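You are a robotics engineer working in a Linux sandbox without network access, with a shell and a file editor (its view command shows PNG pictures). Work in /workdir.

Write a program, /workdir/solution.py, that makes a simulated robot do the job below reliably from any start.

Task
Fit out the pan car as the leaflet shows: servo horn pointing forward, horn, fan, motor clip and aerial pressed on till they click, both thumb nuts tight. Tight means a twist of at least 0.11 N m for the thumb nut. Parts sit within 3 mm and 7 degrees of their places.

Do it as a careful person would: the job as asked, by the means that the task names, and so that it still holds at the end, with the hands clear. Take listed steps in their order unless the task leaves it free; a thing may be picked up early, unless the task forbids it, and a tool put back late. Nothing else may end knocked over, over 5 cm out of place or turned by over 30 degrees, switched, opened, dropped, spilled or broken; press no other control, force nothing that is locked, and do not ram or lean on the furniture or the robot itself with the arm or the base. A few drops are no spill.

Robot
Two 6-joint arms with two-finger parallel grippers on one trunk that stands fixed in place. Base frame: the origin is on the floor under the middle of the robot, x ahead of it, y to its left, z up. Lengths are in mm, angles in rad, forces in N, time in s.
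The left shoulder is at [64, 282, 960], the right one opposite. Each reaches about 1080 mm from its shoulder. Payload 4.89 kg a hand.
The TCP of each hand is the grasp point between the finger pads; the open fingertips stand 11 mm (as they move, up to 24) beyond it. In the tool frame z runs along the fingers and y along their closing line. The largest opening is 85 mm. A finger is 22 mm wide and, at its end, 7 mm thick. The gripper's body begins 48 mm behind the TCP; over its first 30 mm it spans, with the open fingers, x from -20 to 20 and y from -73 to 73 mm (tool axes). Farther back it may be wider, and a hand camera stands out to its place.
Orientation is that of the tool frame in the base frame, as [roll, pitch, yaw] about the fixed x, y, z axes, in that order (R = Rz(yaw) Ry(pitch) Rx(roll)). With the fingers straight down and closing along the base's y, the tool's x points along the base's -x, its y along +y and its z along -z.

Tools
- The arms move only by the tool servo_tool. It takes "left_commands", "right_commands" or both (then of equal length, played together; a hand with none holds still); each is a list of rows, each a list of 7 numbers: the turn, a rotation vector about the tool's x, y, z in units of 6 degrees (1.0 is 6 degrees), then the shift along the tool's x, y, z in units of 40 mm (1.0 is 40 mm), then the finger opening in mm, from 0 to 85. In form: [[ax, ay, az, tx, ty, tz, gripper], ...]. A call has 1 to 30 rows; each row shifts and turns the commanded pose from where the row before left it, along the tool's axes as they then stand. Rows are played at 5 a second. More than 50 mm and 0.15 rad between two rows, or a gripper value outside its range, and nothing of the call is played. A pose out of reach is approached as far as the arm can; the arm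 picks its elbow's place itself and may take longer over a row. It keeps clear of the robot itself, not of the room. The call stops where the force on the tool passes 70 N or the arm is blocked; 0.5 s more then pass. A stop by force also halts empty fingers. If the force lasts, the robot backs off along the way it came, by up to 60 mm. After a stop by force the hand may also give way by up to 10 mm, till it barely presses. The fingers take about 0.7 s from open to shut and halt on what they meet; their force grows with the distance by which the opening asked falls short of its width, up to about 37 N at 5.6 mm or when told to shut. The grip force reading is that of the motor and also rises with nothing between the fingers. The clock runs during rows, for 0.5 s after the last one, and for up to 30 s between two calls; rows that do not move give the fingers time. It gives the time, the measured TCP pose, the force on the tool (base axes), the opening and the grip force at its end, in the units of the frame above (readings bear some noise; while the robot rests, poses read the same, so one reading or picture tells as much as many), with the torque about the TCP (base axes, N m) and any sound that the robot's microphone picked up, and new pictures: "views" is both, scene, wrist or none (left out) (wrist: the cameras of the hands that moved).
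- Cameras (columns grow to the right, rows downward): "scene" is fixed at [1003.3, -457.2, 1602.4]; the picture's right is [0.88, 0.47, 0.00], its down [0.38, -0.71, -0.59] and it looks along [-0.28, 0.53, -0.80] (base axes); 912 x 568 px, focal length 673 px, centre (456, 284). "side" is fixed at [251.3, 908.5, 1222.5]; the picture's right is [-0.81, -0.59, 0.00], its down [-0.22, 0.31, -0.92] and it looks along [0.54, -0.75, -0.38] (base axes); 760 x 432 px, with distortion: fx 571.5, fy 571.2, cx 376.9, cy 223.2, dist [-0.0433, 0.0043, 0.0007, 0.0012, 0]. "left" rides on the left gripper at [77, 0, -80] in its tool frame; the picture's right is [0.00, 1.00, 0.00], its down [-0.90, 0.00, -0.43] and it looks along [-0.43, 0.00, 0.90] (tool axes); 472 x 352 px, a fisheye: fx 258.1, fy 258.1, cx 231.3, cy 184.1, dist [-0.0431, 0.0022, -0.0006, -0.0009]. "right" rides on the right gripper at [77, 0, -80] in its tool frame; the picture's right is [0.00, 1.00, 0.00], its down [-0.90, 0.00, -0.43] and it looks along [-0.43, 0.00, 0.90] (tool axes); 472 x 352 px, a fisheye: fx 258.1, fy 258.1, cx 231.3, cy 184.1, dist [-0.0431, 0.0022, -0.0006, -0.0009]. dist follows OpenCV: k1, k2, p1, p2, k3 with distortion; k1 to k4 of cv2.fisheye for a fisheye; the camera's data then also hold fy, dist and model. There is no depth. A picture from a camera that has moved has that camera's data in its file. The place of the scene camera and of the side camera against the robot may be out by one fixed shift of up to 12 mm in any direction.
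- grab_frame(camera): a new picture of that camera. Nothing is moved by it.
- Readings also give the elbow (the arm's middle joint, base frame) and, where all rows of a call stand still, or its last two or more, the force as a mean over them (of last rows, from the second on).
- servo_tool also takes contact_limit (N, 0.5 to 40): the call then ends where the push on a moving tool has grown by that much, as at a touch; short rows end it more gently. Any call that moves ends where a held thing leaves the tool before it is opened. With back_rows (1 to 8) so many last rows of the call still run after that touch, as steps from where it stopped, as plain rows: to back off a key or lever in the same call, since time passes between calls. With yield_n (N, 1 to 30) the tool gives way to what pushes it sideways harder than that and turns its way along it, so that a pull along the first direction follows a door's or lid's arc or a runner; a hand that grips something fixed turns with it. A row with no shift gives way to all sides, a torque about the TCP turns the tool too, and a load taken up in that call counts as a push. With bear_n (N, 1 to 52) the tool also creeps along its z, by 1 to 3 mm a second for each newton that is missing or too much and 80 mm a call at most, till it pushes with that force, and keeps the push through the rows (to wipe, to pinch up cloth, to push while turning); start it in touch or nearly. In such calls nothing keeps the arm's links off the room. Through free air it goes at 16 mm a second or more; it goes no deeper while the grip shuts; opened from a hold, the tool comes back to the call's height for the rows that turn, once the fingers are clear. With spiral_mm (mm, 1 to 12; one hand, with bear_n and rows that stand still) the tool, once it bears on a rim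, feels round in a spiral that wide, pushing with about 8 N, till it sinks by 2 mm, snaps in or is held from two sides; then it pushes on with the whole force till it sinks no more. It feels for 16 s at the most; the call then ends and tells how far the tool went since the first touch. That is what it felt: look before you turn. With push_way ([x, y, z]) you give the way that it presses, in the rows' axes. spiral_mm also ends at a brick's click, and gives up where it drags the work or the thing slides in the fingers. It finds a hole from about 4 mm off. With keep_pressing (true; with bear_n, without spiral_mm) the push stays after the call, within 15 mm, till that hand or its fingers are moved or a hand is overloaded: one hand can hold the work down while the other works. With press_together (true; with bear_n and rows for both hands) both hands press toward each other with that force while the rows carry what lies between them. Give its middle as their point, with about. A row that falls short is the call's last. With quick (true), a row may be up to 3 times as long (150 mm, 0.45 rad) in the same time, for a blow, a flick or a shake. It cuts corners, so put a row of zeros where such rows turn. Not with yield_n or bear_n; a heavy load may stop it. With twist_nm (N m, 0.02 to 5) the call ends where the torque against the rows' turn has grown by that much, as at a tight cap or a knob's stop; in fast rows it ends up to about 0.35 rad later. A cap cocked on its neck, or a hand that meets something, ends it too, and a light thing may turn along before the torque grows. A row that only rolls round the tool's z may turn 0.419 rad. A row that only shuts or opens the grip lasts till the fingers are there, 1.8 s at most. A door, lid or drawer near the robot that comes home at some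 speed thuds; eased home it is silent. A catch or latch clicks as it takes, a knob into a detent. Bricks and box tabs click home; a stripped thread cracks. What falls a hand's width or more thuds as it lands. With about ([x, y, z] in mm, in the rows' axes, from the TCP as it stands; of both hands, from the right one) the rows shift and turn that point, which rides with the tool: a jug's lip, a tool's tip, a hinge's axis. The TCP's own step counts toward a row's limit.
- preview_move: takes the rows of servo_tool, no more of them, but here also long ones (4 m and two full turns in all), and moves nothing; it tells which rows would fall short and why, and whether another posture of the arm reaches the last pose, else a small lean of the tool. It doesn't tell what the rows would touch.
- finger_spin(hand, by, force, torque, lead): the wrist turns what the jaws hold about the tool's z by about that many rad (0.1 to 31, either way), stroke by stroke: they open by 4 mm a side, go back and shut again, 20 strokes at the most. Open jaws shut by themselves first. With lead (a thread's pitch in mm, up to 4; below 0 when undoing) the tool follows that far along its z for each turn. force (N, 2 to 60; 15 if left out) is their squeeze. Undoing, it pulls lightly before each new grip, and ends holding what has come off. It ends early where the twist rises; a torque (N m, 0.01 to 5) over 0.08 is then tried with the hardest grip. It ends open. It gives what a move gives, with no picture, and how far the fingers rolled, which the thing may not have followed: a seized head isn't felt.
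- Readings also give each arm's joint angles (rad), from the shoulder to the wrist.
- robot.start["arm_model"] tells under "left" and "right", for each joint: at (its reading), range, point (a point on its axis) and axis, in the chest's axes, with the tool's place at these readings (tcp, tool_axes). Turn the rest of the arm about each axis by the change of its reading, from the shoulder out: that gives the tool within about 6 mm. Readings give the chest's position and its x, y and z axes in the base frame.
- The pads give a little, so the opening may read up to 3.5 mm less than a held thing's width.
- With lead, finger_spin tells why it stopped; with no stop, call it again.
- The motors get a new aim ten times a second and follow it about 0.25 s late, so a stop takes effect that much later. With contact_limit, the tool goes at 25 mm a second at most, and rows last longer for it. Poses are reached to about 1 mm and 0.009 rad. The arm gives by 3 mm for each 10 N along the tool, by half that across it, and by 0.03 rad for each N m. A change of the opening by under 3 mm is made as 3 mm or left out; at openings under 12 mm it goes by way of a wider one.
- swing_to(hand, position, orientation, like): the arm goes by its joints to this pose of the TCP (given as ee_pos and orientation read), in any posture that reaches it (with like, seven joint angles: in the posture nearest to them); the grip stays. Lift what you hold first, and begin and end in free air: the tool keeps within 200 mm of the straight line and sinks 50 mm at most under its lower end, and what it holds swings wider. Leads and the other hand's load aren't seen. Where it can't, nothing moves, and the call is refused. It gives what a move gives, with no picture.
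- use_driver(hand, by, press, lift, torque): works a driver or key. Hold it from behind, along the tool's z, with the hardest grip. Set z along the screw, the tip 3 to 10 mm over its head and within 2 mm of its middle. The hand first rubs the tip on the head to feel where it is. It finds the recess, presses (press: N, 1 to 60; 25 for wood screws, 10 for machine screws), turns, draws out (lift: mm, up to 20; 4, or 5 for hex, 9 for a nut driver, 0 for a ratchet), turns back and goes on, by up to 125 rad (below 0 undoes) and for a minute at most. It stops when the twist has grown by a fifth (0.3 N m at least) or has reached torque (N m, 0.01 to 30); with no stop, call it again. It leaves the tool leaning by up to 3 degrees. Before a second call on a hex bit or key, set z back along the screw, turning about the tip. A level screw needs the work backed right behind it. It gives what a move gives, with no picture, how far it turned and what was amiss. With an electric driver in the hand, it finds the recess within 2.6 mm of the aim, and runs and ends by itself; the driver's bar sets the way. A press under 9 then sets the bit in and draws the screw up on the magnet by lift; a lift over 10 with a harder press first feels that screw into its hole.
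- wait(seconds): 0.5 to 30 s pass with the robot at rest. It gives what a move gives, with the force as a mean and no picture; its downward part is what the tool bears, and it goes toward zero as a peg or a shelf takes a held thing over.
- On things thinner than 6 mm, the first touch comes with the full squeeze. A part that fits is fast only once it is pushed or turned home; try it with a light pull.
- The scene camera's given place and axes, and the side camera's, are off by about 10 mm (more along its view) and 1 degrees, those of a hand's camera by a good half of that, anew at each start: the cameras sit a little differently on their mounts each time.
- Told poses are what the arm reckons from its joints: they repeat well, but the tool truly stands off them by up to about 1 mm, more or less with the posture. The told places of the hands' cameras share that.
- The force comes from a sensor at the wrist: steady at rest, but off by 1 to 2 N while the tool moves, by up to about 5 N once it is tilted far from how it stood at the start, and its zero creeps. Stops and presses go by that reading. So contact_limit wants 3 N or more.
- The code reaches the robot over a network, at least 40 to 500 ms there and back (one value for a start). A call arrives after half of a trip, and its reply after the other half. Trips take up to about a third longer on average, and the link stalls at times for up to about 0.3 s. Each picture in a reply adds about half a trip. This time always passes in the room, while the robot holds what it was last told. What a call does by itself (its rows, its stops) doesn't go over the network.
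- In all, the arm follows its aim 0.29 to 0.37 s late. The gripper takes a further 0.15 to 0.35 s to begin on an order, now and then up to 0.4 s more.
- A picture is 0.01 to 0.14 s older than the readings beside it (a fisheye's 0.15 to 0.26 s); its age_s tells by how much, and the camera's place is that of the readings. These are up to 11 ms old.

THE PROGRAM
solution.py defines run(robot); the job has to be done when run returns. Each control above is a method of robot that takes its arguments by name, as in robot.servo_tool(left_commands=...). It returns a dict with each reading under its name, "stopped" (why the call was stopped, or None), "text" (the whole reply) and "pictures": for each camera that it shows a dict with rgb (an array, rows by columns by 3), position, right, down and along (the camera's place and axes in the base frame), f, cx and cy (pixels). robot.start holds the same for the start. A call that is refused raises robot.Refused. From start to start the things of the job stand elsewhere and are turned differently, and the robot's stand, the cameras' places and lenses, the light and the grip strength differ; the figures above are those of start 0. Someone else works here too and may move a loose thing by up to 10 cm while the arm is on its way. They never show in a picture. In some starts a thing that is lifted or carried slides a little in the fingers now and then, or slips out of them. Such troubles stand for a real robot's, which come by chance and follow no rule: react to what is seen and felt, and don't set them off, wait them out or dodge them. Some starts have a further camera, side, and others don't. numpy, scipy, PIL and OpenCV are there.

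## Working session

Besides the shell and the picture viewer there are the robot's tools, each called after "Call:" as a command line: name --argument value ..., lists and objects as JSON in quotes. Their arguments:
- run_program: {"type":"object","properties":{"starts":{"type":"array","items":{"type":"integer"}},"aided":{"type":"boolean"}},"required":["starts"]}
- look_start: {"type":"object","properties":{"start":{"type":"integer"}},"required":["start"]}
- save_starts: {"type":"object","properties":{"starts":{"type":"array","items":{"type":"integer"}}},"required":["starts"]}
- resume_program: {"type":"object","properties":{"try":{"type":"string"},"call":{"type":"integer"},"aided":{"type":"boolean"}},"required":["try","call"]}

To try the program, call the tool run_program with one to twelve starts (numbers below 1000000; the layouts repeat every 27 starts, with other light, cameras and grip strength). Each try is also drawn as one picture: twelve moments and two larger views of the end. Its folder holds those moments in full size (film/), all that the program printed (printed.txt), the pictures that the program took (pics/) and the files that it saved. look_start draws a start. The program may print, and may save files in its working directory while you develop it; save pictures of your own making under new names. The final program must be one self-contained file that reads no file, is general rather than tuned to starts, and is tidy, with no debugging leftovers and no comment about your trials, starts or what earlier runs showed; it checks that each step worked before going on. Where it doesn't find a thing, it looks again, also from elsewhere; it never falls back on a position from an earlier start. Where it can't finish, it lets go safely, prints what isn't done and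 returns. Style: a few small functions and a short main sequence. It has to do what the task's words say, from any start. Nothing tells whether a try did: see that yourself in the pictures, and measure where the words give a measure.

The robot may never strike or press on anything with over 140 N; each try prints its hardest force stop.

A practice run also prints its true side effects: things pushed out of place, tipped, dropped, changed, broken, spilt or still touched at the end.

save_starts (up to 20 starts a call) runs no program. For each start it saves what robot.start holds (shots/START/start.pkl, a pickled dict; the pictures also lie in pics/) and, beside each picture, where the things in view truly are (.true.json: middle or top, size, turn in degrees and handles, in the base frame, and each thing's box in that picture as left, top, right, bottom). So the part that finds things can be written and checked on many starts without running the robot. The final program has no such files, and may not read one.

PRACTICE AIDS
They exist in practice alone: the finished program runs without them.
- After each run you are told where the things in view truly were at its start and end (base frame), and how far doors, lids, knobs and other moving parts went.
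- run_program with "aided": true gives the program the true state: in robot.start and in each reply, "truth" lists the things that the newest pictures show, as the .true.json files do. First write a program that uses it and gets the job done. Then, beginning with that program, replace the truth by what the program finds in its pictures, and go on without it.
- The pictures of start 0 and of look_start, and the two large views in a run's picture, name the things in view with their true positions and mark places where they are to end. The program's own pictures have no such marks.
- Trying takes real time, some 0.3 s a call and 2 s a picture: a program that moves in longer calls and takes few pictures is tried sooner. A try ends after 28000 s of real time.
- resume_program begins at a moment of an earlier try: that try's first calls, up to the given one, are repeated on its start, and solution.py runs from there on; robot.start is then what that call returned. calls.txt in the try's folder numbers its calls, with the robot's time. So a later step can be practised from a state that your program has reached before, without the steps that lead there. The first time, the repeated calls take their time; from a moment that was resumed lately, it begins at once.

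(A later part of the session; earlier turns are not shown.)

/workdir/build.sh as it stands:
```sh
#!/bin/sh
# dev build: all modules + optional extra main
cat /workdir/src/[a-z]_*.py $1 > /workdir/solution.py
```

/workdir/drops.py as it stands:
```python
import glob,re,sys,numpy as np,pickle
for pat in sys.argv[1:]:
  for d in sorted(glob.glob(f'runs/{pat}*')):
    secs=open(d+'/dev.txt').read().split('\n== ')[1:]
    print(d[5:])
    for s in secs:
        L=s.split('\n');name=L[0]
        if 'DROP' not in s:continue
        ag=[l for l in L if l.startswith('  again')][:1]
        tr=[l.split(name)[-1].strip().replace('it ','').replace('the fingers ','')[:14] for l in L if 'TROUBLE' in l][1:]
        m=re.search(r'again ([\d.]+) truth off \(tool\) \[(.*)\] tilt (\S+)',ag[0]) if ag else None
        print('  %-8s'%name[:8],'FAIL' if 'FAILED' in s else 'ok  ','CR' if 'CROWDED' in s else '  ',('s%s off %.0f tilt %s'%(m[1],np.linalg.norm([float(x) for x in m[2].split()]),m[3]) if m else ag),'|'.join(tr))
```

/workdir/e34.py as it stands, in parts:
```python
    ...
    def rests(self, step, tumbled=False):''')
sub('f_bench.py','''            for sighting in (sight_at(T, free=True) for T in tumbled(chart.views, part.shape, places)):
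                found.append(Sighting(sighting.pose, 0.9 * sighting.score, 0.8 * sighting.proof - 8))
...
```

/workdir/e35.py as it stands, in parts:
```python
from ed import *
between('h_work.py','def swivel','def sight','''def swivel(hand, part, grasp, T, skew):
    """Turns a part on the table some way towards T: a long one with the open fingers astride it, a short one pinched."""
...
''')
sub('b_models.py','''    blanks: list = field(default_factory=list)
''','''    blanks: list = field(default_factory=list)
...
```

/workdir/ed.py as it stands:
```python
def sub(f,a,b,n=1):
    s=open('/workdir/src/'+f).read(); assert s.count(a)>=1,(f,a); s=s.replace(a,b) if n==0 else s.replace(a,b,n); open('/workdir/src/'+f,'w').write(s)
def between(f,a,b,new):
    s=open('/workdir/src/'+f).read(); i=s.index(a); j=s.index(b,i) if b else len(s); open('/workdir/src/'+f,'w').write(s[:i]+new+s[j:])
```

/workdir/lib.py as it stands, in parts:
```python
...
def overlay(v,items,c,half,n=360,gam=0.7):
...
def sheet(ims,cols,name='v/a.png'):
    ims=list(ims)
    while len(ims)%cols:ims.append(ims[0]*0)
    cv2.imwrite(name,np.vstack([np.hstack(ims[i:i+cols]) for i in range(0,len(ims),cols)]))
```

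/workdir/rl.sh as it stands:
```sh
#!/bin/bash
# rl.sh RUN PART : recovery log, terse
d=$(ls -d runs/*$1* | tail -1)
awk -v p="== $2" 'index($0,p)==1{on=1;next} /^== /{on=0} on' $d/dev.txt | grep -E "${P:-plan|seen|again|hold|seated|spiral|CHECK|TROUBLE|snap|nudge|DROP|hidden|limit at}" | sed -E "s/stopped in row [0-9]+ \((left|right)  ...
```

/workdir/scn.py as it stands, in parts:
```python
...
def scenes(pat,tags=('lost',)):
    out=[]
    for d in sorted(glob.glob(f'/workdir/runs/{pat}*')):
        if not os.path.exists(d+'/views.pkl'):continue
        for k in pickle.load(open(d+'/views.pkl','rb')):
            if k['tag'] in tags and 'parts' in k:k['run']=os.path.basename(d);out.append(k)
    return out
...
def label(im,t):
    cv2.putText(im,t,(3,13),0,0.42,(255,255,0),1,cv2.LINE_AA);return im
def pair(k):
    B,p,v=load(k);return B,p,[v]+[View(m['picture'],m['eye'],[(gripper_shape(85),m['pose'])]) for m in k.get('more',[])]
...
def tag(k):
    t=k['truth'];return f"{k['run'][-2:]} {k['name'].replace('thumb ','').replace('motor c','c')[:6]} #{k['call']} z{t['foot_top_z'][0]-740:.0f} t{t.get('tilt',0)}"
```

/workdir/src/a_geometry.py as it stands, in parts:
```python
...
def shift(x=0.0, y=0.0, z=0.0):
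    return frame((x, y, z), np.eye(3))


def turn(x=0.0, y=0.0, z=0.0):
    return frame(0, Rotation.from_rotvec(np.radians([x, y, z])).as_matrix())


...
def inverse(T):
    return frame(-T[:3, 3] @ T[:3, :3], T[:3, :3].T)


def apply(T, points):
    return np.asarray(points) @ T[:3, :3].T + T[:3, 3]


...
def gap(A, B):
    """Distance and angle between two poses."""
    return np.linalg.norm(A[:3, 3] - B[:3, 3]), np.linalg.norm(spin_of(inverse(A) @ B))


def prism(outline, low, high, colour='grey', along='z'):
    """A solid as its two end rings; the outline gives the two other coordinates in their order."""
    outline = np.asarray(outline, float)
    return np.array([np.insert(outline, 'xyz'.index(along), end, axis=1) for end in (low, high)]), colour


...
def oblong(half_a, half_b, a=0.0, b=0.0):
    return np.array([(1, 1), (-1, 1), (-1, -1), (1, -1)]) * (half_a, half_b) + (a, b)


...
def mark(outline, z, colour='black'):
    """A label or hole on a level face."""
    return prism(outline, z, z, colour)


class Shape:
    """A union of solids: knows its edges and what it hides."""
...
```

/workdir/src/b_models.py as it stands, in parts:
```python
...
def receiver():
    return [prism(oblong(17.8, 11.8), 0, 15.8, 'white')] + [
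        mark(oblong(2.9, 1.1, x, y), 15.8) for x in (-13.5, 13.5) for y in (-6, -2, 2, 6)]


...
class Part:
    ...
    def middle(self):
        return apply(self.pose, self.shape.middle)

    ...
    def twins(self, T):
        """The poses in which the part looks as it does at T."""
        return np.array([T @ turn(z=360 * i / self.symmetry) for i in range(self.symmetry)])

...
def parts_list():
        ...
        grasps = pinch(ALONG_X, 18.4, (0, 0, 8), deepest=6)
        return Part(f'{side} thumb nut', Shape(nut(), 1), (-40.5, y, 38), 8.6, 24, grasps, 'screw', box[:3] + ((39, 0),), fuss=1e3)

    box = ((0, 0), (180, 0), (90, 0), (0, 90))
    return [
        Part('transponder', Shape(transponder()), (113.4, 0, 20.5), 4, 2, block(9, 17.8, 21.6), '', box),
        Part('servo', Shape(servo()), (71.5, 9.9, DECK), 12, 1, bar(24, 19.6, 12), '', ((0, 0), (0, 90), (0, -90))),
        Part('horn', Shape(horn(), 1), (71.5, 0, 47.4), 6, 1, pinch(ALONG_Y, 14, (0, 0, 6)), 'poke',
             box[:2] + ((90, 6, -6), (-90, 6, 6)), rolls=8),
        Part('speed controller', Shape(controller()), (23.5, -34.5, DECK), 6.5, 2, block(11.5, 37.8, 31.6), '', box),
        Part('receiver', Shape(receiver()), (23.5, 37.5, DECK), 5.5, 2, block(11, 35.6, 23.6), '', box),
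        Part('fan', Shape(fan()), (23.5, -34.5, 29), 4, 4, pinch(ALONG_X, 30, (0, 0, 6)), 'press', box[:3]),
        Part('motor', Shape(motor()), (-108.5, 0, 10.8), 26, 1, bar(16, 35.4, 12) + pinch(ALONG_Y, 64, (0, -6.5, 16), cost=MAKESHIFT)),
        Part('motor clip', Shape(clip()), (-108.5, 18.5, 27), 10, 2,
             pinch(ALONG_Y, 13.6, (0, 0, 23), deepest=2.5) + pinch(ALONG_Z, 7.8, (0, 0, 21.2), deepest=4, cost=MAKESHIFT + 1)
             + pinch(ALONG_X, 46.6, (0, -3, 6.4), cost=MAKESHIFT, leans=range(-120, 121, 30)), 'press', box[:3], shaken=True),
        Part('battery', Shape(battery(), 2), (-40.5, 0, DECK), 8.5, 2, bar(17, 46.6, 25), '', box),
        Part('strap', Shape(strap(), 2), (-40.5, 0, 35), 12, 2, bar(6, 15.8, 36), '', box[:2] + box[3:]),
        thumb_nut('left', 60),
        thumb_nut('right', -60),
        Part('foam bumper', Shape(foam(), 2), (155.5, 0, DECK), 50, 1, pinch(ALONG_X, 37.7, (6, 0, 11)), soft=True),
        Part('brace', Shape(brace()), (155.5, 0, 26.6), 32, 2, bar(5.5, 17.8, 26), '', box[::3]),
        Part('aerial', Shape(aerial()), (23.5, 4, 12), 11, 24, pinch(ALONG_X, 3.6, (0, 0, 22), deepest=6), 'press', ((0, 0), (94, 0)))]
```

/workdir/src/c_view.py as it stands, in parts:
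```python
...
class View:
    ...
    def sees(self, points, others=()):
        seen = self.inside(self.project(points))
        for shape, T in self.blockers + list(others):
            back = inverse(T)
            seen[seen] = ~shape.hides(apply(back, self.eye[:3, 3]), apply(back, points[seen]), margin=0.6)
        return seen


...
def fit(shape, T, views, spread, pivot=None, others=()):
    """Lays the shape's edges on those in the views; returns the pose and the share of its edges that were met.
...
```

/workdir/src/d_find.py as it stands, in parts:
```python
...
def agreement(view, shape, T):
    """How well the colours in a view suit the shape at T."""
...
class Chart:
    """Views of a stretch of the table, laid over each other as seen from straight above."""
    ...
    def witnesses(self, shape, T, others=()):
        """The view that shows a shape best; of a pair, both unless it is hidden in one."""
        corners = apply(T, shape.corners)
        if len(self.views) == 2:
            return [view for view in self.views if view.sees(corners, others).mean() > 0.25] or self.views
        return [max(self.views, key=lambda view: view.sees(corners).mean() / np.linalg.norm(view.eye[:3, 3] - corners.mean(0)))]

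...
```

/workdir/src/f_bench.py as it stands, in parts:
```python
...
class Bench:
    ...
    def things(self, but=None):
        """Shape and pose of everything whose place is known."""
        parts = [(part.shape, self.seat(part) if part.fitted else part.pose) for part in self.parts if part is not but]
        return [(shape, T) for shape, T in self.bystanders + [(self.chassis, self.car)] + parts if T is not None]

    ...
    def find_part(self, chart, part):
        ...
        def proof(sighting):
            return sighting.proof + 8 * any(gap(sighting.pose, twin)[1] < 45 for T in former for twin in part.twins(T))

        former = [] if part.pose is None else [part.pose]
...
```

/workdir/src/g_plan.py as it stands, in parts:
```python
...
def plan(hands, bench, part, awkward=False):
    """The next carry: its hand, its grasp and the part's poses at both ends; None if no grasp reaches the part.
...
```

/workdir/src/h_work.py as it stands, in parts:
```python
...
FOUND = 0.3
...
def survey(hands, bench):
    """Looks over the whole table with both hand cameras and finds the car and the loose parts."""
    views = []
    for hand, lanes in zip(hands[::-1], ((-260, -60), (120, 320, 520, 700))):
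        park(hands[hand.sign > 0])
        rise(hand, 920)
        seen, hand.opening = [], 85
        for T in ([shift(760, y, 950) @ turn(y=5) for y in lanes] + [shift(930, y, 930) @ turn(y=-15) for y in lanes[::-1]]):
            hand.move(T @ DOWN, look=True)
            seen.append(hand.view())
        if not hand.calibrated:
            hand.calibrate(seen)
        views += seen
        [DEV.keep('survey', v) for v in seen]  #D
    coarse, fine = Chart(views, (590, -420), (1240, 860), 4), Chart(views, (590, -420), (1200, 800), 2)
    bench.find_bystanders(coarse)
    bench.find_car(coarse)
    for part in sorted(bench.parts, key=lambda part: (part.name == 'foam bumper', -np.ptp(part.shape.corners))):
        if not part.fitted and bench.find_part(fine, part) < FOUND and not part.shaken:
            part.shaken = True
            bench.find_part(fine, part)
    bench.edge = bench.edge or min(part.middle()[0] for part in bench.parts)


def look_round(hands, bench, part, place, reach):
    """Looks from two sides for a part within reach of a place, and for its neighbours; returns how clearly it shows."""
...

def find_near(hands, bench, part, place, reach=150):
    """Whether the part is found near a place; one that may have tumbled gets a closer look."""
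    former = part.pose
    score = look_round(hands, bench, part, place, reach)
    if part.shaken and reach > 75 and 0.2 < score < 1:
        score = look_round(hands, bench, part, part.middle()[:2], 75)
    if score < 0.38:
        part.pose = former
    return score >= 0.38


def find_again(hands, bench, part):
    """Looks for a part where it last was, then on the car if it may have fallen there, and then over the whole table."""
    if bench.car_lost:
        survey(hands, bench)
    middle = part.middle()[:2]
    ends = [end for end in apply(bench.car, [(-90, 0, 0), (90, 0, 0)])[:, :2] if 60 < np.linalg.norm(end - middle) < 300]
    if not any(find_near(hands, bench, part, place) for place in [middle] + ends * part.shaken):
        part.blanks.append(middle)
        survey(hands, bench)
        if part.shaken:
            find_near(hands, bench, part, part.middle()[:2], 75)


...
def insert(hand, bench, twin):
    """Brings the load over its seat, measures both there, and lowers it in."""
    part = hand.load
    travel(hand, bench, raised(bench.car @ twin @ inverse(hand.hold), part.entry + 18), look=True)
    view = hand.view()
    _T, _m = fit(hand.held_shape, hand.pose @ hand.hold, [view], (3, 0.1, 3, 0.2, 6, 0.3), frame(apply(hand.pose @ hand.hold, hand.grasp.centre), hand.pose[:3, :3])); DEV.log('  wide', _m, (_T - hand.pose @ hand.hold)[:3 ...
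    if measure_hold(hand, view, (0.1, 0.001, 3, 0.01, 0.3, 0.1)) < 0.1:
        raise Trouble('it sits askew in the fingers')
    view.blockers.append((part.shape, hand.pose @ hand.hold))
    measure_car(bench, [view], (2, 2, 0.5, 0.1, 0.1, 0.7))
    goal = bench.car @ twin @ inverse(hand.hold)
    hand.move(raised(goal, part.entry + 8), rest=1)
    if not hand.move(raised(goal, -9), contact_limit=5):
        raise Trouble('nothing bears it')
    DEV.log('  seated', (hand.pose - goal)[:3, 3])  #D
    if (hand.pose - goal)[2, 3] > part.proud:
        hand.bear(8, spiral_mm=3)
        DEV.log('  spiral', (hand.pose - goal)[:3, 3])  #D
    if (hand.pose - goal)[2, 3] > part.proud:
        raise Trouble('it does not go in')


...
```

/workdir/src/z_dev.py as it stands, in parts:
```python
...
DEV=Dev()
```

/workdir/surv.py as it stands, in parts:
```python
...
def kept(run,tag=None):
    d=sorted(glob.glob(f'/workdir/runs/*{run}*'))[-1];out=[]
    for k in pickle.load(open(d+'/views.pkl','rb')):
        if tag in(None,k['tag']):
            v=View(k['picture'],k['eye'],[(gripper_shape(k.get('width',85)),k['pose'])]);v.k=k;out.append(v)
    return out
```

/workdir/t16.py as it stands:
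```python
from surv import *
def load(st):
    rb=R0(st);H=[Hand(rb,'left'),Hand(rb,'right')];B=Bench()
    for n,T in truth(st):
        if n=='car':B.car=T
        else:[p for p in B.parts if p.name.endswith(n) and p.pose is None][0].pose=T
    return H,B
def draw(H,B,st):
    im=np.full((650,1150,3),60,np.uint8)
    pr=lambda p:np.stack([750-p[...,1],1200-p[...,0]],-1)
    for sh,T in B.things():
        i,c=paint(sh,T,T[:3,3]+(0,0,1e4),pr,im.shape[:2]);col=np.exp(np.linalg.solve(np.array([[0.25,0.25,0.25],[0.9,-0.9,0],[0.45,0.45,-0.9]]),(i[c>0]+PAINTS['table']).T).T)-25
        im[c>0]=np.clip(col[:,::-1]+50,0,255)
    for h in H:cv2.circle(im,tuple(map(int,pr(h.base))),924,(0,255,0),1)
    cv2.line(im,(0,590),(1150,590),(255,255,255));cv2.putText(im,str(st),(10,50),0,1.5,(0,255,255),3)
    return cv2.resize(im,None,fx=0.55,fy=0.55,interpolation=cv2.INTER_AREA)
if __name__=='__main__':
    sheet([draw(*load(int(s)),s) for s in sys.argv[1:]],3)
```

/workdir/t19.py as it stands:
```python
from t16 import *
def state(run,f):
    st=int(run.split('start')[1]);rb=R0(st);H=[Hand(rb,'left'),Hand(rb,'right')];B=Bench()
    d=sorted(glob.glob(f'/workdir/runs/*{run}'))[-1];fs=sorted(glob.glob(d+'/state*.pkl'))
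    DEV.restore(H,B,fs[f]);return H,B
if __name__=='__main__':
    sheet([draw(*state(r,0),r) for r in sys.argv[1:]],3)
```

```bash
cd /workdir; export OMP_NUM_THREADS=1; cat > t37.py <<'EOF'
from t19 import *
from scn import label
ims=[]
for run in ('033_start77','033_start55','033_start78','033_start65','028_start36'):
    H,B=state(run,0);p=B.parts[4];vs=kept(run,'survey')[:12];ch=Chart(vs,(590,-420),(1200,800),2);oth=B.things(but=p)
    T0=p.pose if p.pose[2,2]>0 else p.pose@shift(z=15.8)@turn(x=180)
    v=ch.witnesses(p.shape,T0,oth)[0];out=[]
    for col in ('black','carbon','grey',None):
        sh=Shape([prism(oblong(17.8, 11.8), 0, 15.8, 'white')] + [mark(oblong(2.9, 1.1, x, y), 15.8,col) for x in (-13.5, 13.5) for y in (-6, -2, 2, 6) if col])
        T,m=fit(sh,T0,[v],(0.8,0.8,.01,.01,.01,2),others=oth);a=agreement(v,sh,T);out.append(f'{col} m{m:.2f} a{a:.2f} v{v.sees(apply(T,sh.points)).mean():.2f}')
    print(run,' | '.join(out));ims.append(overlay(v,[],p.middle(),40,300,0.9))
sheet(ims,5)
EOF
python3 t37.py
```

```text
033_start77 black m0.33 a0.10 v1.00 | carbon m0.33 a0.19 v1.00 | grey m0.33 a0.37 v1.00 | None m0.46 a0.42 v1.00
033_start55 black m0.46 a0.31 v1.00 | carbon m0.46 a0.41 v1.00 | grey m0.46 a0.55 v1.00 | None m0.40 a0.55 v1.00
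033_start78 black m0.30 a0.49 v1.00 | carbon m0.30 a0.62 v1.00 | grey m0.30 a0.80 v1.00 | None m0.31 a0.78 v1.00
033_start65 black m0.43 a0.53 v1.00 | carbon m0.43 a0.66 v1.00 | grey m0.43 a0.80 v1.00 | None m0.45 a0.76 v1.00
028_start36 black m0.37 a0.39 v1.00 | carbon m0.37 a0.51 v1.00 | grey m0.37 a0.70 v1.00 | None m0.40 a0.71 v1.00
```

View /workdir/v/a.png

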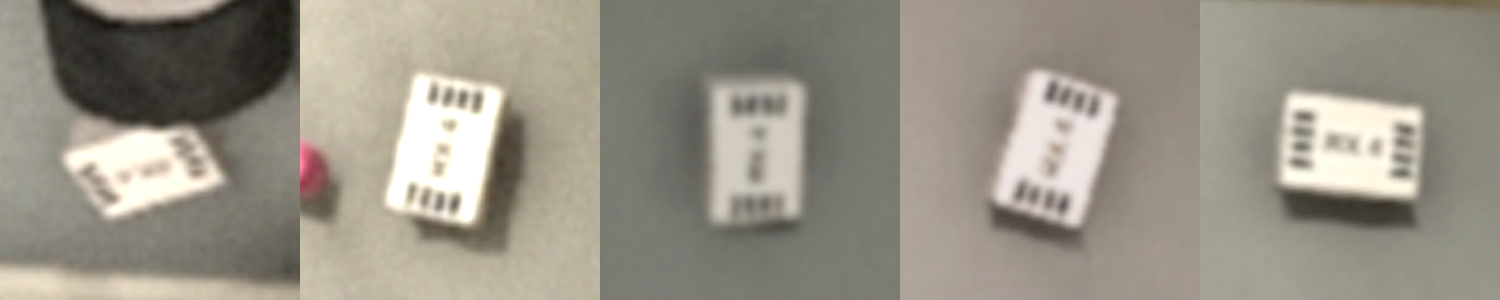

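```bash
cd /workdir; export OMP_NUM_THREADS=1; cat > e36.py <<'EOF'
from ed import *
sub('b_models.py',"mark(oblong(2.9, 1.1, x, y), 15.8) for","mark(oblong(2.9, 1.1, x, y), 15.8, 'grey') for")
sub('b_models.py',"rolls=8)","rolls=10)")
sub('b_models.py',"(6, 0, 11)), soft=True)","(6, 0, 11)), fuss=20, soft=True)")
sub('h_work.py',"< FOUND and not part.shaken:","< FOUND and part.blanks and not part.shaken:")
sub('h_work.py',"(0.1, 0.001, 3, 0.01, 0.3, 0.1)) < 0.1","(0.1, 0.001, 2.2, 0.01, 0.3, 0.1 + part.rolls)) < 0.1")
sub('f_bench.py','''            return sighting.proof + 8 * any(gap(sighting.pose, twin)[1] < 45 for T in former for twin in part.twins(T))
''','''            as_before = any(gap(sighting.pose, twin)[1] < 45 for T in former for twin in part.twins(T))
            return sighting.proof + as_before * (8 if sighting.pose[2, 2] > 0.9 else 3)
''')
between('h_work.py','def find_near','def find_again','''def find_near(hands, bench, part, place, reaches=(150, 75)):
    """Whether the part is found near a place; one that may have tumbled gets a closer look."""
    pose, found = part.pose, False
    for reach in reaches:
        score = look_round(hands, bench, part, place, reach)
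        if score > 0.38:
            pose, found = part.pose, True
        if not (part.shaken and 0.2 < score < 1):
            break
        place = part.middle()[:2]
    part.pose = pose
    return found


''')
sub('h_work.py',"find_near(hands, bench, part, part.middle()[:2], 75)","find_near(hands, bench, part, part.middle()[:2], [75])",0)
EOF
python3 e36.py; ./build.sh m1.py; cat > t38.py <<'EOF'
from t19 import *
DEV.log=print
H,B=state('033_start77',4);p=B.parts[4];p.pose=p.pose@shift(z=15.8)@turn(x=180)
print(plan(H,B,p) is None)
H,B=state('033_start78',12);p=B.parts[12];r=plan(H,B,p);p.pose=r[3];plan(H,B,p)
EOF
python3 t38.py
```

```text
  plan receiver   5.487963913680709 left tilts 20.000076619229628 19.986681543995775 w 35.6 c [ 0  0 11] to [858. 190. 748.] 0
False
  plan foam bumper   4.469182508005897 left tilts 39.9994798696057 40.00000000000001 w 37.7 c [ 6  0 11] to [ 856. -155.  740.] 0
  plan foam bumper   1.8073285121048142 left tilts 20.000000000000046 20.000000000000046 w 37.7 c [ 6  0 11] to [859. 467. 740.] 0
```

```bash
cd /workdir; cp -r src bak/src_036; ./build.sh m3.py
```

```text
(no output)
```

Call:
run_program --starts '[48,49,52,53]' --aided true

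```text
start 48: the program ran to its end; ended at 3141 s after 785 calls; force stops 0; side effects: none; picture: runs/034_start48/film.png
truly, at the start (base frame, mm): pan car chassis middle [845.0, 116.0, 769.0], turned -90.0 degrees; steering servo middle [721.0, 466.0, 761.0], turned -5.0 degrees; radio receiver middle [923.0, 409.0, 748.0], turned -54.0 degrees; speed controller middle [666.0, 158.0, 752.0], turned 138.0 degrees; lap transponder middle [692.0, 302.0, 747.0], turned -72.0 degrees; short race battery middle [949.0, -113.0, 752.0], turned -67.0 degrees; battery strap middle [1067.0, -181.0, 745.0], turned 93.0 degrees; foam bumper middle [869.0, 337.0, 749.0], turned -96.0 degrees; bumper brace middle [1000.0, 55.0, 744.0], turned -179.0 degrees; brushless motor middle [838.0, -231.0, 758.0], turned 27.0 degrees; servo horn middle [760.0, 330.0, 745.0], turned 40.0 degrees; cooling fan middle [721.0, -260.0, 745.0], turned 62.0 degrees; motor clip middle [644.0, -90.0, 747.0], turned 128.0 degrees; aerial mast middle [685.0, 370.0, 782.0], turned -84.0 degrees; thumb nut middle [670.0, -253.0, 746.0], turned 23.0 degrees; thumb nut middle [674.0, -304.0, 746.0], turned 9.0 degrees
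truly, at the end (base frame, mm): pan car chassis middle [845.0, 115.0, 769.0], turned -90.0 degrees; steering servo middle [835.0, 187.0, 770.0], turned -90.0 degrees; radio receiver middle [701.0, 298.0, 758.0], turned 0.0 degrees; speed controller middle [879.0, 139.0, 761.0], turned -90.0 degrees; lap transponder middle [844.0, 230.0, 767.0], turned -90.0 degrees; short race battery middle [709.0, 144.0, 753.0], turned 58.0 degrees; battery strap middle [1067.0, -181.0, 745.0], turned 93.0 degrees; foam bumper middle [844.0, 277.0, 758.0], turned -90.0 degrees; bumper brace middle [845.0, 271.0, 771.0], turned -90.0 degrees; brushless motor middle [852.0, 7.0, 769.0], turned -90.0 degrees; servo horn middle [798.0, 246.0, 752.0], turned 155.0 degrees; cooling fan middle [864.0, 91.0, 760.0], turned -65.0 degrees; motor clip middle [801.0, -3.0, 763.0], turned 122.0 degrees; aerial mast middle [841.0, 139.0, 794.0], turned -13.0 degrees; thumb nut middle [670.0, -253.0, 746.0], turned 23.0 degrees; thumb nut middle [674.0, -304.0, 746.0], turned 9.0 degrees
FAILED horn no grasp reaches it
FAILED receiver it is not where it was
FAILED fan no grasp reaches it
FAILED motor clip no grasp reaches it
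FAILED battery it does not go in

start 49: the program ran to its end; ended at 2814 s after 841 calls; force stops 0; side effects: none; picture: runs/034_start49/film.png
truly, at the start (base frame, mm): pan car chassis middle [848.0, 129.0, 769.0], turned -94.0 degrees; steering servo middle [833.0, 377.0, 761.0], turned 6.0 degrees; radio receiver middle [694.0, 164.0, 748.0], turned 151.0 degrees; speed controller middle [696.0, 70.0, 752.0], turned 170.0 degrees; lap transponder middle [885.0, 352.0, 747.0], turned 158.0 degrees; short race battery middle [690.0, -161.0, 752.0], turned -93.0 degrees; battery strap middle [888.0, -195.0, 745.0], turned -83.0 degrees; foam bumper middle [655.0, 342.0, 749.0], turned 60.0 degrees; bumper brace middle [839.0, 459.0, 744.0], turned 80.0 degrees; brushless motor middle [826.0, -261.0, 758.0], turned 65.0 degrees; servo horn middle [932.0, 392.0, 745.0], turned 37.0 degrees; cooling fan middle [687.0, 245.0, 745.0], turned -93.0 degrees; motor clip middle [713.0, -93.0, 747.0], turned 75.0 degrees; aerial mast middle [791.0, 417.0, 782.0], turned -60.0 degrees; thumb nut middle [898.0, -115.0, 746.0], turned -112.0 degrees; thumb nut middle [648.0, -279.0, 746.0], turned 154.0 degrees
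truly, at the end (base frame, mm): pan car chassis middle [849.0, 124.0, 769.0], turned -93.0 degrees; steering servo middle [843.0, 197.0, 770.0], turned -93.0 degrees; radio receiver middle [813.0, 150.0, 757.0], turned 87.0 degrees; speed controller middle [885.0, 147.0, 761.0], turned 87.0 degrees; lap transponder middle [854.0, 238.0, 767.0], turned 87.0 degrees; short race battery middle [707.0, 155.0, 753.0], turned -90.0 degrees; battery strap middle [888.0, -195.0, 745.0], turned -83.0 degrees; foam bumper middle [857.0, 286.0, 758.0], turned -94.0 degrees; bumper brace middle [857.0, 280.0, 771.0], turned 87.0 degrees; brushless motor middle [769.0, 41.0, 758.0], turned -131.0 degrees; servo horn middle [710.0, 451.0, 746.0], turned 3.0 degrees; cooling fan middle [847.0, 80.0, 754.0], turned 23.0 degrees; motor clip middle [713.0, -93.0, 747.0], turned 75.0 degrees; aerial mast middle [846.0, 148.0, 794.0], turned -71.0 degrees; thumb nut middle [898.0, -115.0, 746.0], turned -112.0 degrees; thumb nut middle [648.0, -279.0, 746.0], turned 154.0 degrees
FAILED horn the horn could not be fitted
FAILED fan no grasp reaches it
FAILED motor no grasp reaches it
FAILED battery it does not go in

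start 52: the program ran to its end; ended at 2850 s after 882 calls; force stops 2, the hardest at 78 N; side effects: pc nut1 on the floor; picture: runs/034_start52/film.png
truly, at the start (base frame, mm): pan car chassis middle [862.0, 207.0, 769.0], turned -90.0 degrees; steering servo middle [897.0, 598.0, 761.0], turned 143.0 degrees; radio receiver middle [655.0, 190.0, 748.0], turned -154.0 degrees; speed controller middle [679.0, 393.0, 752.0], turned 178.0 degrees; lap transponder middle [690.0, 469.0, 747.0], turned -114.0 degrees; short race battery middle [934.0, -12.0, 752.0], turned -88.0 degrees; battery strap middle [931.0, -149.0, 745.0], turned 69.0 degrees; foam bumper middle [916.0, 443.0, 749.0], turned -76.0 degrees; bumper brace middle [867.0, 520.0, 744.0], turned -93.0 degrees; brushless motor middle [712.0, -67.0, 758.0], turned -90.0 degrees; servo horn middle [717.0, 348.0, 745.0], turned -166.0 degrees; cooling fan middle [713.0, 25.0, 745.0], turned 156.0 degrees; motor clip middle [914.0, -78.0, 747.0], turned 94.0 degrees; aerial mast middle [782.0, 545.0, 782.0], turned -97.0 degrees; thumb nut middle [766.0, -255.0, 746.0], turned 116.0 degrees; thumb nut middle [1010.0, 142.0, 746.0], turned -35.0 degrees
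truly, at the end (base frame, mm): pan car chassis middle [867.0, 204.0, 769.0], turned -90.0 degrees; steering servo middle [856.0, 276.0, 770.0], turned -90.0 degrees; radio receiver middle [829.0, 227.0, 757.0], turned -90.0 degrees; speed controller middle [901.0, 228.0, 761.0], turned 90.0 degrees; lap transponder middle [867.0, 318.0, 767.0], turned -90.0 degrees; short race battery middle [866.0, 164.0, 762.0], turned 90.0 degrees; battery strap middle [868.0, 164.0, 779.0], turned 90.0 degrees; foam bumper middle [867.0, 366.0, 758.0], turned -90.0 degrees; bumper brace middle [867.0, 360.0, 771.0], turned -90.0 degrees; brushless motor middle [873.0, 96.0, 769.0], turned -90.0 degrees; servo horn middle [801.0, 274.0, 746.0], turned 83.0 degrees; cooling fan middle [901.0, 228.0, 774.0], turned 179.0 degrees; motor clip middle [848.0, 95.0, 780.0], turned 89.0 degrees; aerial mast middle [863.0, 227.0, 794.0], turned -30.0 degrees; thumb nut middle [927.0, 164.0, 789.0], turned -59.0 degrees; thumb nut middle [474.0, 104.0, 10.0], turned -5.0 degrees
FAILED horn no grasp reaches it
FAILED fan stopped in row 8 (left hand): the force on the tool passed its limit at 70 N (the readings are from after the stop); the commanded pose is now the measured one
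FAILED left thumb nut no grasp reaches it

start 53: the program ran to its end; ended at 4468 s after 1287 calls; force stops 1, the hardest at 70 N; side effects: pc nut0 on the floor; picture: runs/034_start53/film.png
truly, at the start (base frame, mm): pan car chassis middle [875.0, 224.0, 769.0], turned 90.0 degrees; steering servo middle [661.0, 408.0, 761.0], turned 161.0 degrees; radio receiver middle [667.0, 286.0, 748.0], turned -72.0 degrees; speed controller middle [694.0, 30.0, 752.0], turned 39.0 degrees; lap transponder middle [728.0, 369.0, 747.0], turned -18.0 degrees; short race battery middle [947.0, -11.0, 752.0], turned -104.0 degrees; battery strap middle [910.0, -143.0, 745.0], turned 93.0 degrees; foam bumper middle [878.0, 489.0, 749.0], turned -63.0 degrees; bumper brace middle [712.0, 597.0, 744.0], turned -23.0 degrees; brushless motor middle [694.0, -142.0, 758.0], turned 139.0 degrees; servo horn middle [872.0, 629.0, 745.0], turned 137.0 degrees; cooling fan middle [689.0, -63.0, 745.0], turned -68.0 degrees; motor clip middle [691.0, 103.0, 747.0], turned 34.0 degrees; aerial mast middle [651.0, 505.0, 782.0], turned -77.0 degrees; thumb nut middle [790.0, -249.0, 746.0], turned -20.0 degrees; thumb nut middle [698.0, 193.0, 746.0], turned -62.0 degrees
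truly, at the end (base frame, mm): pan car chassis middle [877.0, 231.0, 769.0], turned 90.0 degrees; steering servo middle [887.0, 159.0, 770.0], turned 90.0 degrees; radio receiver middle [914.0, 207.0, 757.0], turned -89.0 degrees; speed controller middle [843.0, 207.0, 761.0], turned 90.0 degrees; lap transponder middle [878.0, 116.0, 767.0], turned 90.0 degrees; short race battery middle [877.0, 271.0, 762.0], turned 90.0 degrees; battery strap middle [877.0, 271.0, 779.0], turned 90.0 degrees; foam bumper middle [880.0, 411.0, 768.0], turned 145.0 degrees; bumper brace middle [712.0, 597.0, 744.0], turned -23.0 degrees; brushless motor middle [870.0, 339.0, 769.0], turned -90.0 degrees; servo horn middle [752.0, 257.0, 746.0], turned 167.0 degrees; cooling fan middle [843.0, 208.0, 774.0], turned -180.0 degrees; motor clip middle [894.0, 339.0, 780.0], turned 91.0 degrees; aerial mast middle [881.0, 207.0, 794.0], turned 54.0 degrees; thumb nut middle [471.0, 439.0, 10.0], turned -80.0 degrees; thumb nut middle [936.0, 271.0, 789.0], turned 73.0 degrees
FAILED horn the horn could not be fitted
FAILED fan it does not click
FAILED right thumb nut it is not where it was
FAILED foam bumper it is not where it was
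```

```bash
cd /workdir; python3 drops.py 034
```

```text
034_start48
  transpon ok   CR s0.43 off 2 tilt 21/62 
  servo    ok   CR s0.58 off 1 tilt 74/75 
  horn     FAIL    s0.4 off 7 tilt 90/89 no grasp reach|no grasp reach|no grasp reach|no grasp reach|no grasp reach
  speed co ok   CR s0.47 off 1 tilt 0/4 
  receiver FAIL CR s0.63 off 2 tilt 122/120 is not where w|is not where w|is not where w|is not where w|is not where w
  fan      FAIL    s0.37 off 133 tilt 163/179 no grasp reach|no grasp reach|no grasp reach|no grasp reach|no grasp reach
  motor    ok   CR s0.64 off 1 tilt 45/0 
  motor cl FAIL    s0.54 off 1 tilt 90/89 no grasp reach|no grasp reach|no grasp reach|no grasp reach|no grasp reach
  battery  FAIL CR s0.52 off 1 tilt 90/90 does not go in|does not go in|does not go in|does not go in|does not go in
  foam bum ok      ['  again 0.57  150'] 
  brace    ok      s0.64 off 1 tilt 0/0 
  aerial   ok   CR s0.2 off 26 tilt 45/0 is not where w|is not where w|is not where w|is not where w
034_start49
  transpon ok   CR s0.67 off 1 tilt 180/179 
  servo    ok   CR s0.58 off 0 tilt 90/90 
  horn     FAIL    s0.56 off 2 tilt 90/90 
  speed co ok   CR ['  again 0.65  150'] 
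  receiver ok      s0.55 off 1 tilt 0/0 
  fan      FAIL    s0.42 off 194 tilt 180/134 no grasp reach|no grasp reach|no grasp reach|no grasp reach|no grasp reach
  motor    FAIL    s0.22 off 80 tilt 74/0 no grasp reach|no grasp reach|no grasp reach|no grasp reach|no grasp reach
  battery  FAIL CR s0.37 off 1 tilt 1/1 is not where w|does not go in|does not go in|does not go in|does not go in
  foam bum ok   CR ['  again 0.63  150'] 
  brace    ok      [] 
  aerial   ok      [] 
034_start52
  transpon ok      s0.66 off 1 tilt 90/90 did not shut o
  servo    ok   CR s0.46 off 0 tilt 90/90 
  horn     FAIL    s0.48 off 0 tilt 90/90 no grasp reach|no grasp reach|no grasp reach|no grasp reach|no grasp reach
  speed co ok   CR s0.44 off 1 tilt 0/0 
  receiver ok      [] 
  fan      FAIL    ['  again 0.52  150'] does not click|does not click|does not click|stopped in row|stopped in row
  motor    ok      [] 
  motor cl ok      s0.59 off 1 tilt 90/89 
  battery  ok      [] 
  strap    ok   CR s0.47 off 1 tilt 0/0 
  left thu FAIL    s0.2 off 356 tilt 0/0 no grasp reach|is not where w|is not where w|is not where w|no grasp reach
  right th ok      s0.16 off 200 tilt 90/0 
  foam bum ok      s0.61 off 1 tilt 0/0 
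  brace    ok   CR s0.36 off 3 tilt 90/21 
  aerial   ok   CR s0.23 off 29 tilt 56/0 slipped from t
034_start53
  transpon ok      s0.69 off 1 tilt 90/90 
  servo    ok   CR s0.22 off 10 tilt 94/96 
  horn     FAIL CR s0.59 off 1 tilt 90/90 
  speed co ok      s0.52 off 1 tilt 0/0 
  receiver ok      s0.55 off 0 tilt 90/90 slipped from t|is not where w|is not where w|is not where w
  fan      FAIL CR s0.56 off 6 tilt 163/179 does not click|does not click|stopped in row|does not click|does not click
  motor    ok      s0.52 off 1 tilt 146/0 
  motor cl ok   CR s0.56 off 1 tilt 0/0 
  battery  ok   CR s0.58 off 2 tilt 0/0 slipped from t|slipped from t
  strap    ok   CR s0.53 off 2 tilt 0/0 slipped from t
  left thu ok   CR s0.53 off 2 tilt 180/0 does not show 
  right th FAIL    s0.0 off 471 tilt 0/0 is not where w|is not where w|is not where w|is not where w|is not where w
  foam bum FAIL CR s0.36 off 219 tilt 90/132 met something|did not shut o|is not where w|is not where w|is not where w
  aerial   ok      s0.26 off 48 tilt 95/0 
```

```bash
cd /workdir; for s in 48 49 52 53; do echo "-- $s"; W=130 ./rl.sh 034_start$s horn | head -14; done
```

```text
-- 48
 plan 0.3 left tilts 0.0 0.0 w 14 c [0 0 6] to [844 188 787.] 0
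 seen 0.6 [-0.0 -0.1 0 0 0 0.5 ] tr [0.1 -0.1 -0.4] tilt 0/0
 hold 0.4 tr [-0.2 -0.1 -0.4] tilt 0/0
 DROP 12 24
 TROUBLE it slipped from the fingers
 again 0.4 tr [1.7 1.6 -7.1] tilt 90/89 150
 again 0.3 tr [2.1 1.7 -7 ] tilt 90/89 75
 TROUBLE no grasp reaches it
 again 0.4 tr [1.9 1.1 -7 ] tilt 90/90 150
 again 0.3 tr [1.9 2 -7 ] tilt 90/90 75
 TROUBLE no grasp reaches it
 again 0.3 tr [1.9 1.4 -7 ] tilt 90/89 150
 again 0.3 tr [1.9 1.6 -7 ] tilt 90/90 75
 again 0.1 tr [-1.3 -2.9 -7.3] tilt 90/90 150
-- 49
 plan 0.3 left tilts 0.0 0.2 w 14 c [0 0 6] to [852 201 787.] 0
 seen 0.6 [0.3 0.3 0 0 0 0.03] tr [-0.1 0 -0.4] tilt 0/0
 hold 0.5 tr [0.2 0.1 -0.4] tilt 0/0
 DROP 13 24
 TROUBLE it slipped from the fingers
 again 0.5 tr [-1.5 0 -0.3] tilt 90/90 150
 again 0.5 tr [-0.7 0.4 -0.2] tilt 90/90 75
 plan AWK 17.1 left tilts 7.3 33.2 w 10.0 c [8 3 5.] to [720 443 750.] 60
 seen 0.4 [0.3 0.0 0.7 0.0 -0.1 0 ] tr [-0.2 0 -0.2] tilt 90/90
 hold 0.3 tr [-0.3 0 -0.2] tilt 90/90
 again 0.4 tr [0.1 -0.3 -0.2] tilt 90/90 75
 plan AWK 17.0 left tilts 7.3 33.2 w 10.0 c [8 3 5.] to [720 443 750.] 60
 seen 0.6 [0.3 0.0 0.0 -0.1 0.7 0 ] tr [-0.3 -0.2 -0.2] tilt 90/90
 hold 0.5 tr [-0.4 0.6 -0.2] tilt 90/90
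-- 52
 plan 0.3 left tilts 0.0 0.1 w 14 c [0 0 6] to [862 279 787.] 0
 seen 0.5 [0.4 -0.2 0 0 0 -0.87] tr [0.6 0.5 -0.4] tilt 0/0
 hold 0.4 tr [0.5 0.5 -0.4] tilt 0/0
 DROP 10 17
 TROUBLE it slipped from the fingers
 again 0.4 tr [0.2 0.4 -0.2] tilt 90/90 150
 again 0.4 tr [-0.5 0.5 -0.2] tilt 90/90 75
 TROUBLE no grasp reaches it
 again 0.5 tr [-0.4 0.9 -0.2] tilt 90/90 150
 again 0.4 tr [0 0.5 -0.2] tilt 90/90 75
 TROUBLE no grasp reaches it
 again 0.5 tr [-0.6 0.3 -0.2] tilt 90/90 150
 again 0.4 tr [-0.2 0.2 -0.2] tilt 90/90 75
 TROUBLE no grasp reaches it
-- 53
 plan 0.3 left tilts 0.0 0.2 w 14 c [0 0 6] to [875 152 787.] 0
 seen 0.4 [-0.6 -0.3 0 0 0 1.43] tr [-1.4 -0.2 -0.4] tilt 0/0
 hold 0.3 tr [-0.6 -0.2 -0.4] tilt 0/0
 DROP 12 17
 TROUBLE it slipped from the fingers
 again 0.5 tr [-1.1 0.3 0.7] tilt 90/90 150
 again 0.5 tr [-0.6 0.3 -0.6] tilt 90/91 75
 plan CROWDED AWK 17.0 left tilts 5.5 33.2 w 10.0 c [8 -3 5.] to [734 247 750.] 60
 seen 0.7 [-0.1 0.0 -0.6 -0.1 -1 -0.03] tr [-0.8 1 -0.5] tilt 90/91
 hold 0.3 tr [0.9 -0.5 -0.6] tilt 91/91
 again 0.4 tr [-0.4 0.9 -0.2] tilt 90/90 75
 plan AWK 17.0 left tilts 7.3 33.2 w 10.0 c [8 -3 5.] to [734 247 750.] 60
 seen 0.5 [0.7 -0.1 -0.1 -0.1 -1.1 0 ] tr [0.3 0.9 -0.2] tilt 90/90
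 hold 0.3 tr [1.1 0 -0.3] tilt 90/90
```

```bash
cd /workdir; cat t33.py; for s in 48 49 52 53; do echo "-- $s"; W=130 ./rl.sh 034_start$s fan | head -18; done
```

```text
from scn import *
S=scenes(sys.argv[1]);ims=[]
for a in sys.argv[2:]:
    st,name,*i=a.split(':');ks=[k for k in S if k['run'].endswith('start'+st) and k['name'].startswith(name) and k['truth']]
    if not ks:print("none",a);continue
    k=ks[int(i[0]) if i else -1]
    B,p,vs=pair(k);c=np.array(k['truth']['centre'],float)
    ims.append(label(np.hstack([overlay(v,[(p.shape,p.pose),(B.chassis,B.car)][:1+j],c,60,250,0.6) for j,v in enumerate(vs)]),tag(k)+f" {c} car {apply(inverse(B.car),c).round()}"))
sheet(ims,3)
-- 48
 plan 0.5 left tilts 10.0 10.0 w 30 c [0 0 6] to [879 141 769.] 0
 seen 0.5 [26.0 -52.0 0 0 0 1.68] tr [1 -0.8 -0.2] tilt 0/0
 plan 1.4 left tilts 20.0 20.0 w 30 c [0 0 6] to [879 141 769.] 0
 seen 0.5 [-0.8 0.8 0 0 0 -2.77] tr [0.2 0.1 -0.1] tilt 0/0
 hold 0.2 tr [0.2 0.1 -0.1] tilt 0/0
 DROP 12 14
 TROUBLE it slipped from the fingers
 CHECK 0.2 [-0.0 -3.7 -0.5 1.2 -1.4 0.18] loose
 again 0.3 tr [-81.1 103.9 -21.2] tilt 163/179 150
 again 0.4 tr [-83.4 103.8 -21.4] tilt 163/179 75
 TROUBLE no grasp reaches it
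 again 0.4 tr [-84.3 103 -21.5] tilt 163/179 150
 again 0.4 tr [-82.6 103.4 -21.3] tilt 163/179 75
 TROUBLE no grasp reaches it
 again 0.4 tr [-82.7 103 -21.3] tilt 163/179 150
 again 0.4 tr [-83.3 103.5 -21.4] tilt 163/179 75
 TROUBLE no grasp reaches it
 again 0.4 tr [-84.3 103 -21.5] tilt 163/179 150
-- 49
 plan 0.2 left tilts 0.0 0.2 w 30 c [0 0 6] to [884 151 768.] 0
 seen 0.5 [-0.6 -0.0 0 0 0 -0.76] tr [-0.8 -0.2 0 ] tilt 0/0
 hold 0.3 tr [-1 0.2 0 ] tilt 0/0
 DROP 10 14
 TROUBLE it slipped from the fingers
 CHECK 0.3 [-0.4 -2.6 -2.2 -2.3 -0.4 -0.29] loose
 again 0.4 tr [-73.4 -179.5 -14.1] tilt 180/134 150
 again 0.4 tr [-72.9 -179.1 -14.1] tilt 180/134 75
 TROUBLE no grasp reaches it
 again 0.4 tr [-72.9 -178.8 -14.1] tilt 180/134 150
 again 0.4 tr [-72.4 -178.5 -14 ] tilt 180/134 75
 TROUBLE no grasp reaches it
 again 0.4 tr [-72.1 -178.3 -14 ] tilt 180/134 150
 again 0.4 tr [-71.7 -177.8 -14 ] tilt 180/134 75
 TROUBLE no grasp reaches it
 again 0.4 tr [-73.6 -179.6 -14 ] tilt 180/134 150
 again 0.3 tr [-72.8 -179.2 -13.9] tilt 180/134 75
 TROUBLE no grasp reaches it
-- 52
 plan 0.2 left tilts 0.0 0.1 w 30 c [0 0 6] to [896 231 768.] 0
 seen 0.5 [-0.3 -0.3 0 0 0 -2.19] tr [-0.3 0 0 ] tilt 0/0
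 hold 0.3 tr [0.2 0.9 0 ] tilt 0/0
 DROP 5 15
 TROUBLE it slipped from the fingers
 again 0.5 150
 again 0.4 75
 plan 0.2 left tilts 0.0 0.1 w 30 c [0 0 6] to [896 231 768.] 0
 seen 0.5 [-0.1 0.2 0 0 0 0.18] 
 hold 0.2 tr [-0.8 0.5 0 ] tilt 180/0
 hold 0.2 tr [-0.2 0.8 0.2] tilt 180/0
 seated [0 0 0.31]
 CHECK 0.3 [0.4 0.3 -0.2 0.6 0.5 -0.11] loose
 TROUBLE it does not click
 CHECK 0.3 [0.4 -0.8 1.0 -0.9 3.2 0.57] loose
 CHECK 0.3 [0.5 -0.8 1.2 -0.3 0.9 0.13] loose
 TROUBLE it does not click
 CHECK 0.2 [1.4 -0.3 -0.4 0.3 -0.6 1.25] loose
-- 53
 plan 0.2 left tilts 0.0 0.3 w 30 c [0 0 6] to [841 200 769.] 0
 seen 0.5 [1.1 -1.4 0 0 0 -0.71] tr [-0.6 0 0 ] tilt 0/0
 hold 0.4 tr [-0.7 0.1 0 ] tilt 0/0
 DROP 10 17
 TROUBLE it slipped from the fingers
 again 0.5 tr [3.3 0.5 -4.7] tilt 163/179 150
 again 0.4 tr [0.5 -1 0 ] tilt 163/19 75
 plan CROWDED 1.7 right tilts 11.2 10.0 w 30 c [0 0 6] to [737 57 740.] 0
 seen 0.4 [1.4 0.2 0.3 0.3 -0.1 -1.04] tr [-0.4 0.6 -0.1] tilt 163/19
 hold 0.1 tr [-0.2 -0.1 0 ] tilt 163/19
 again 0.4 tr [-0.4 -0.7 0 ] tilt 180/0 75
 plan 0.2 left tilts 0.0 0.3 w 30 c [0 0 6] to [841 200 769.] 0
 seen 0.5 [0.2 -0.0 0 0 0 -0.91] tr [-0.2 -0.6 0 ] tilt 180/0
 hold 0.2 tr [-0.3 -0.5 0 ] tilt 180/0
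 hold 0.1 tr [-0.2 -0.3 -0.8] tilt 180/0
 seated [0 0 -0.17]
 CHECK 0.2 [0.4 -0.2 -0.2 0.4 -0.4 1.76] loose
 TROUBLE it does not click
```

```bash
cd /workdir; export OMP_NUM_THREADS=1; cat > t39.py <<'EOF'
from scn import *
S=scenes(sys.argv[1],('lost','close','near'));ims=[]
for a in sys.argv[2:]:
    st,name,tg,*i=a.split(':');ks=[k for k in S if k['run'].endswith('start'+st) and name in k['name'] and k['truth'] and k['tag']==tg]
    if not ks:print("none",a);continue
    k=ks[int(i[0]) if i else -1]
    B,p,vs=pair(k);c=np.array(k['truth']['centre'],float);h=22+np.ptp(p.shape.corners)/2
    ims.append(label(np.hstack([overlay(v,[],c,h,250,0.6) for j,v in enumerate((vs*2)[:2])]),tag(k)+f" {tg} car {apply(inverse(B.car),c).round()}"))
sheet(ims,3)
EOF
python3 t39.py 034 48:fan:lost:0 49:fan:lost:0 53:fan:close:0 53:fan:close:1 53:fan:near:1 52:fan:near:0 48:horn:close:0 52:horn:close:0 49:horn:close:0 48:clip:close 49:motor:lost:0 48:receiver:close
```

```text
none 52:fan:near:0
```

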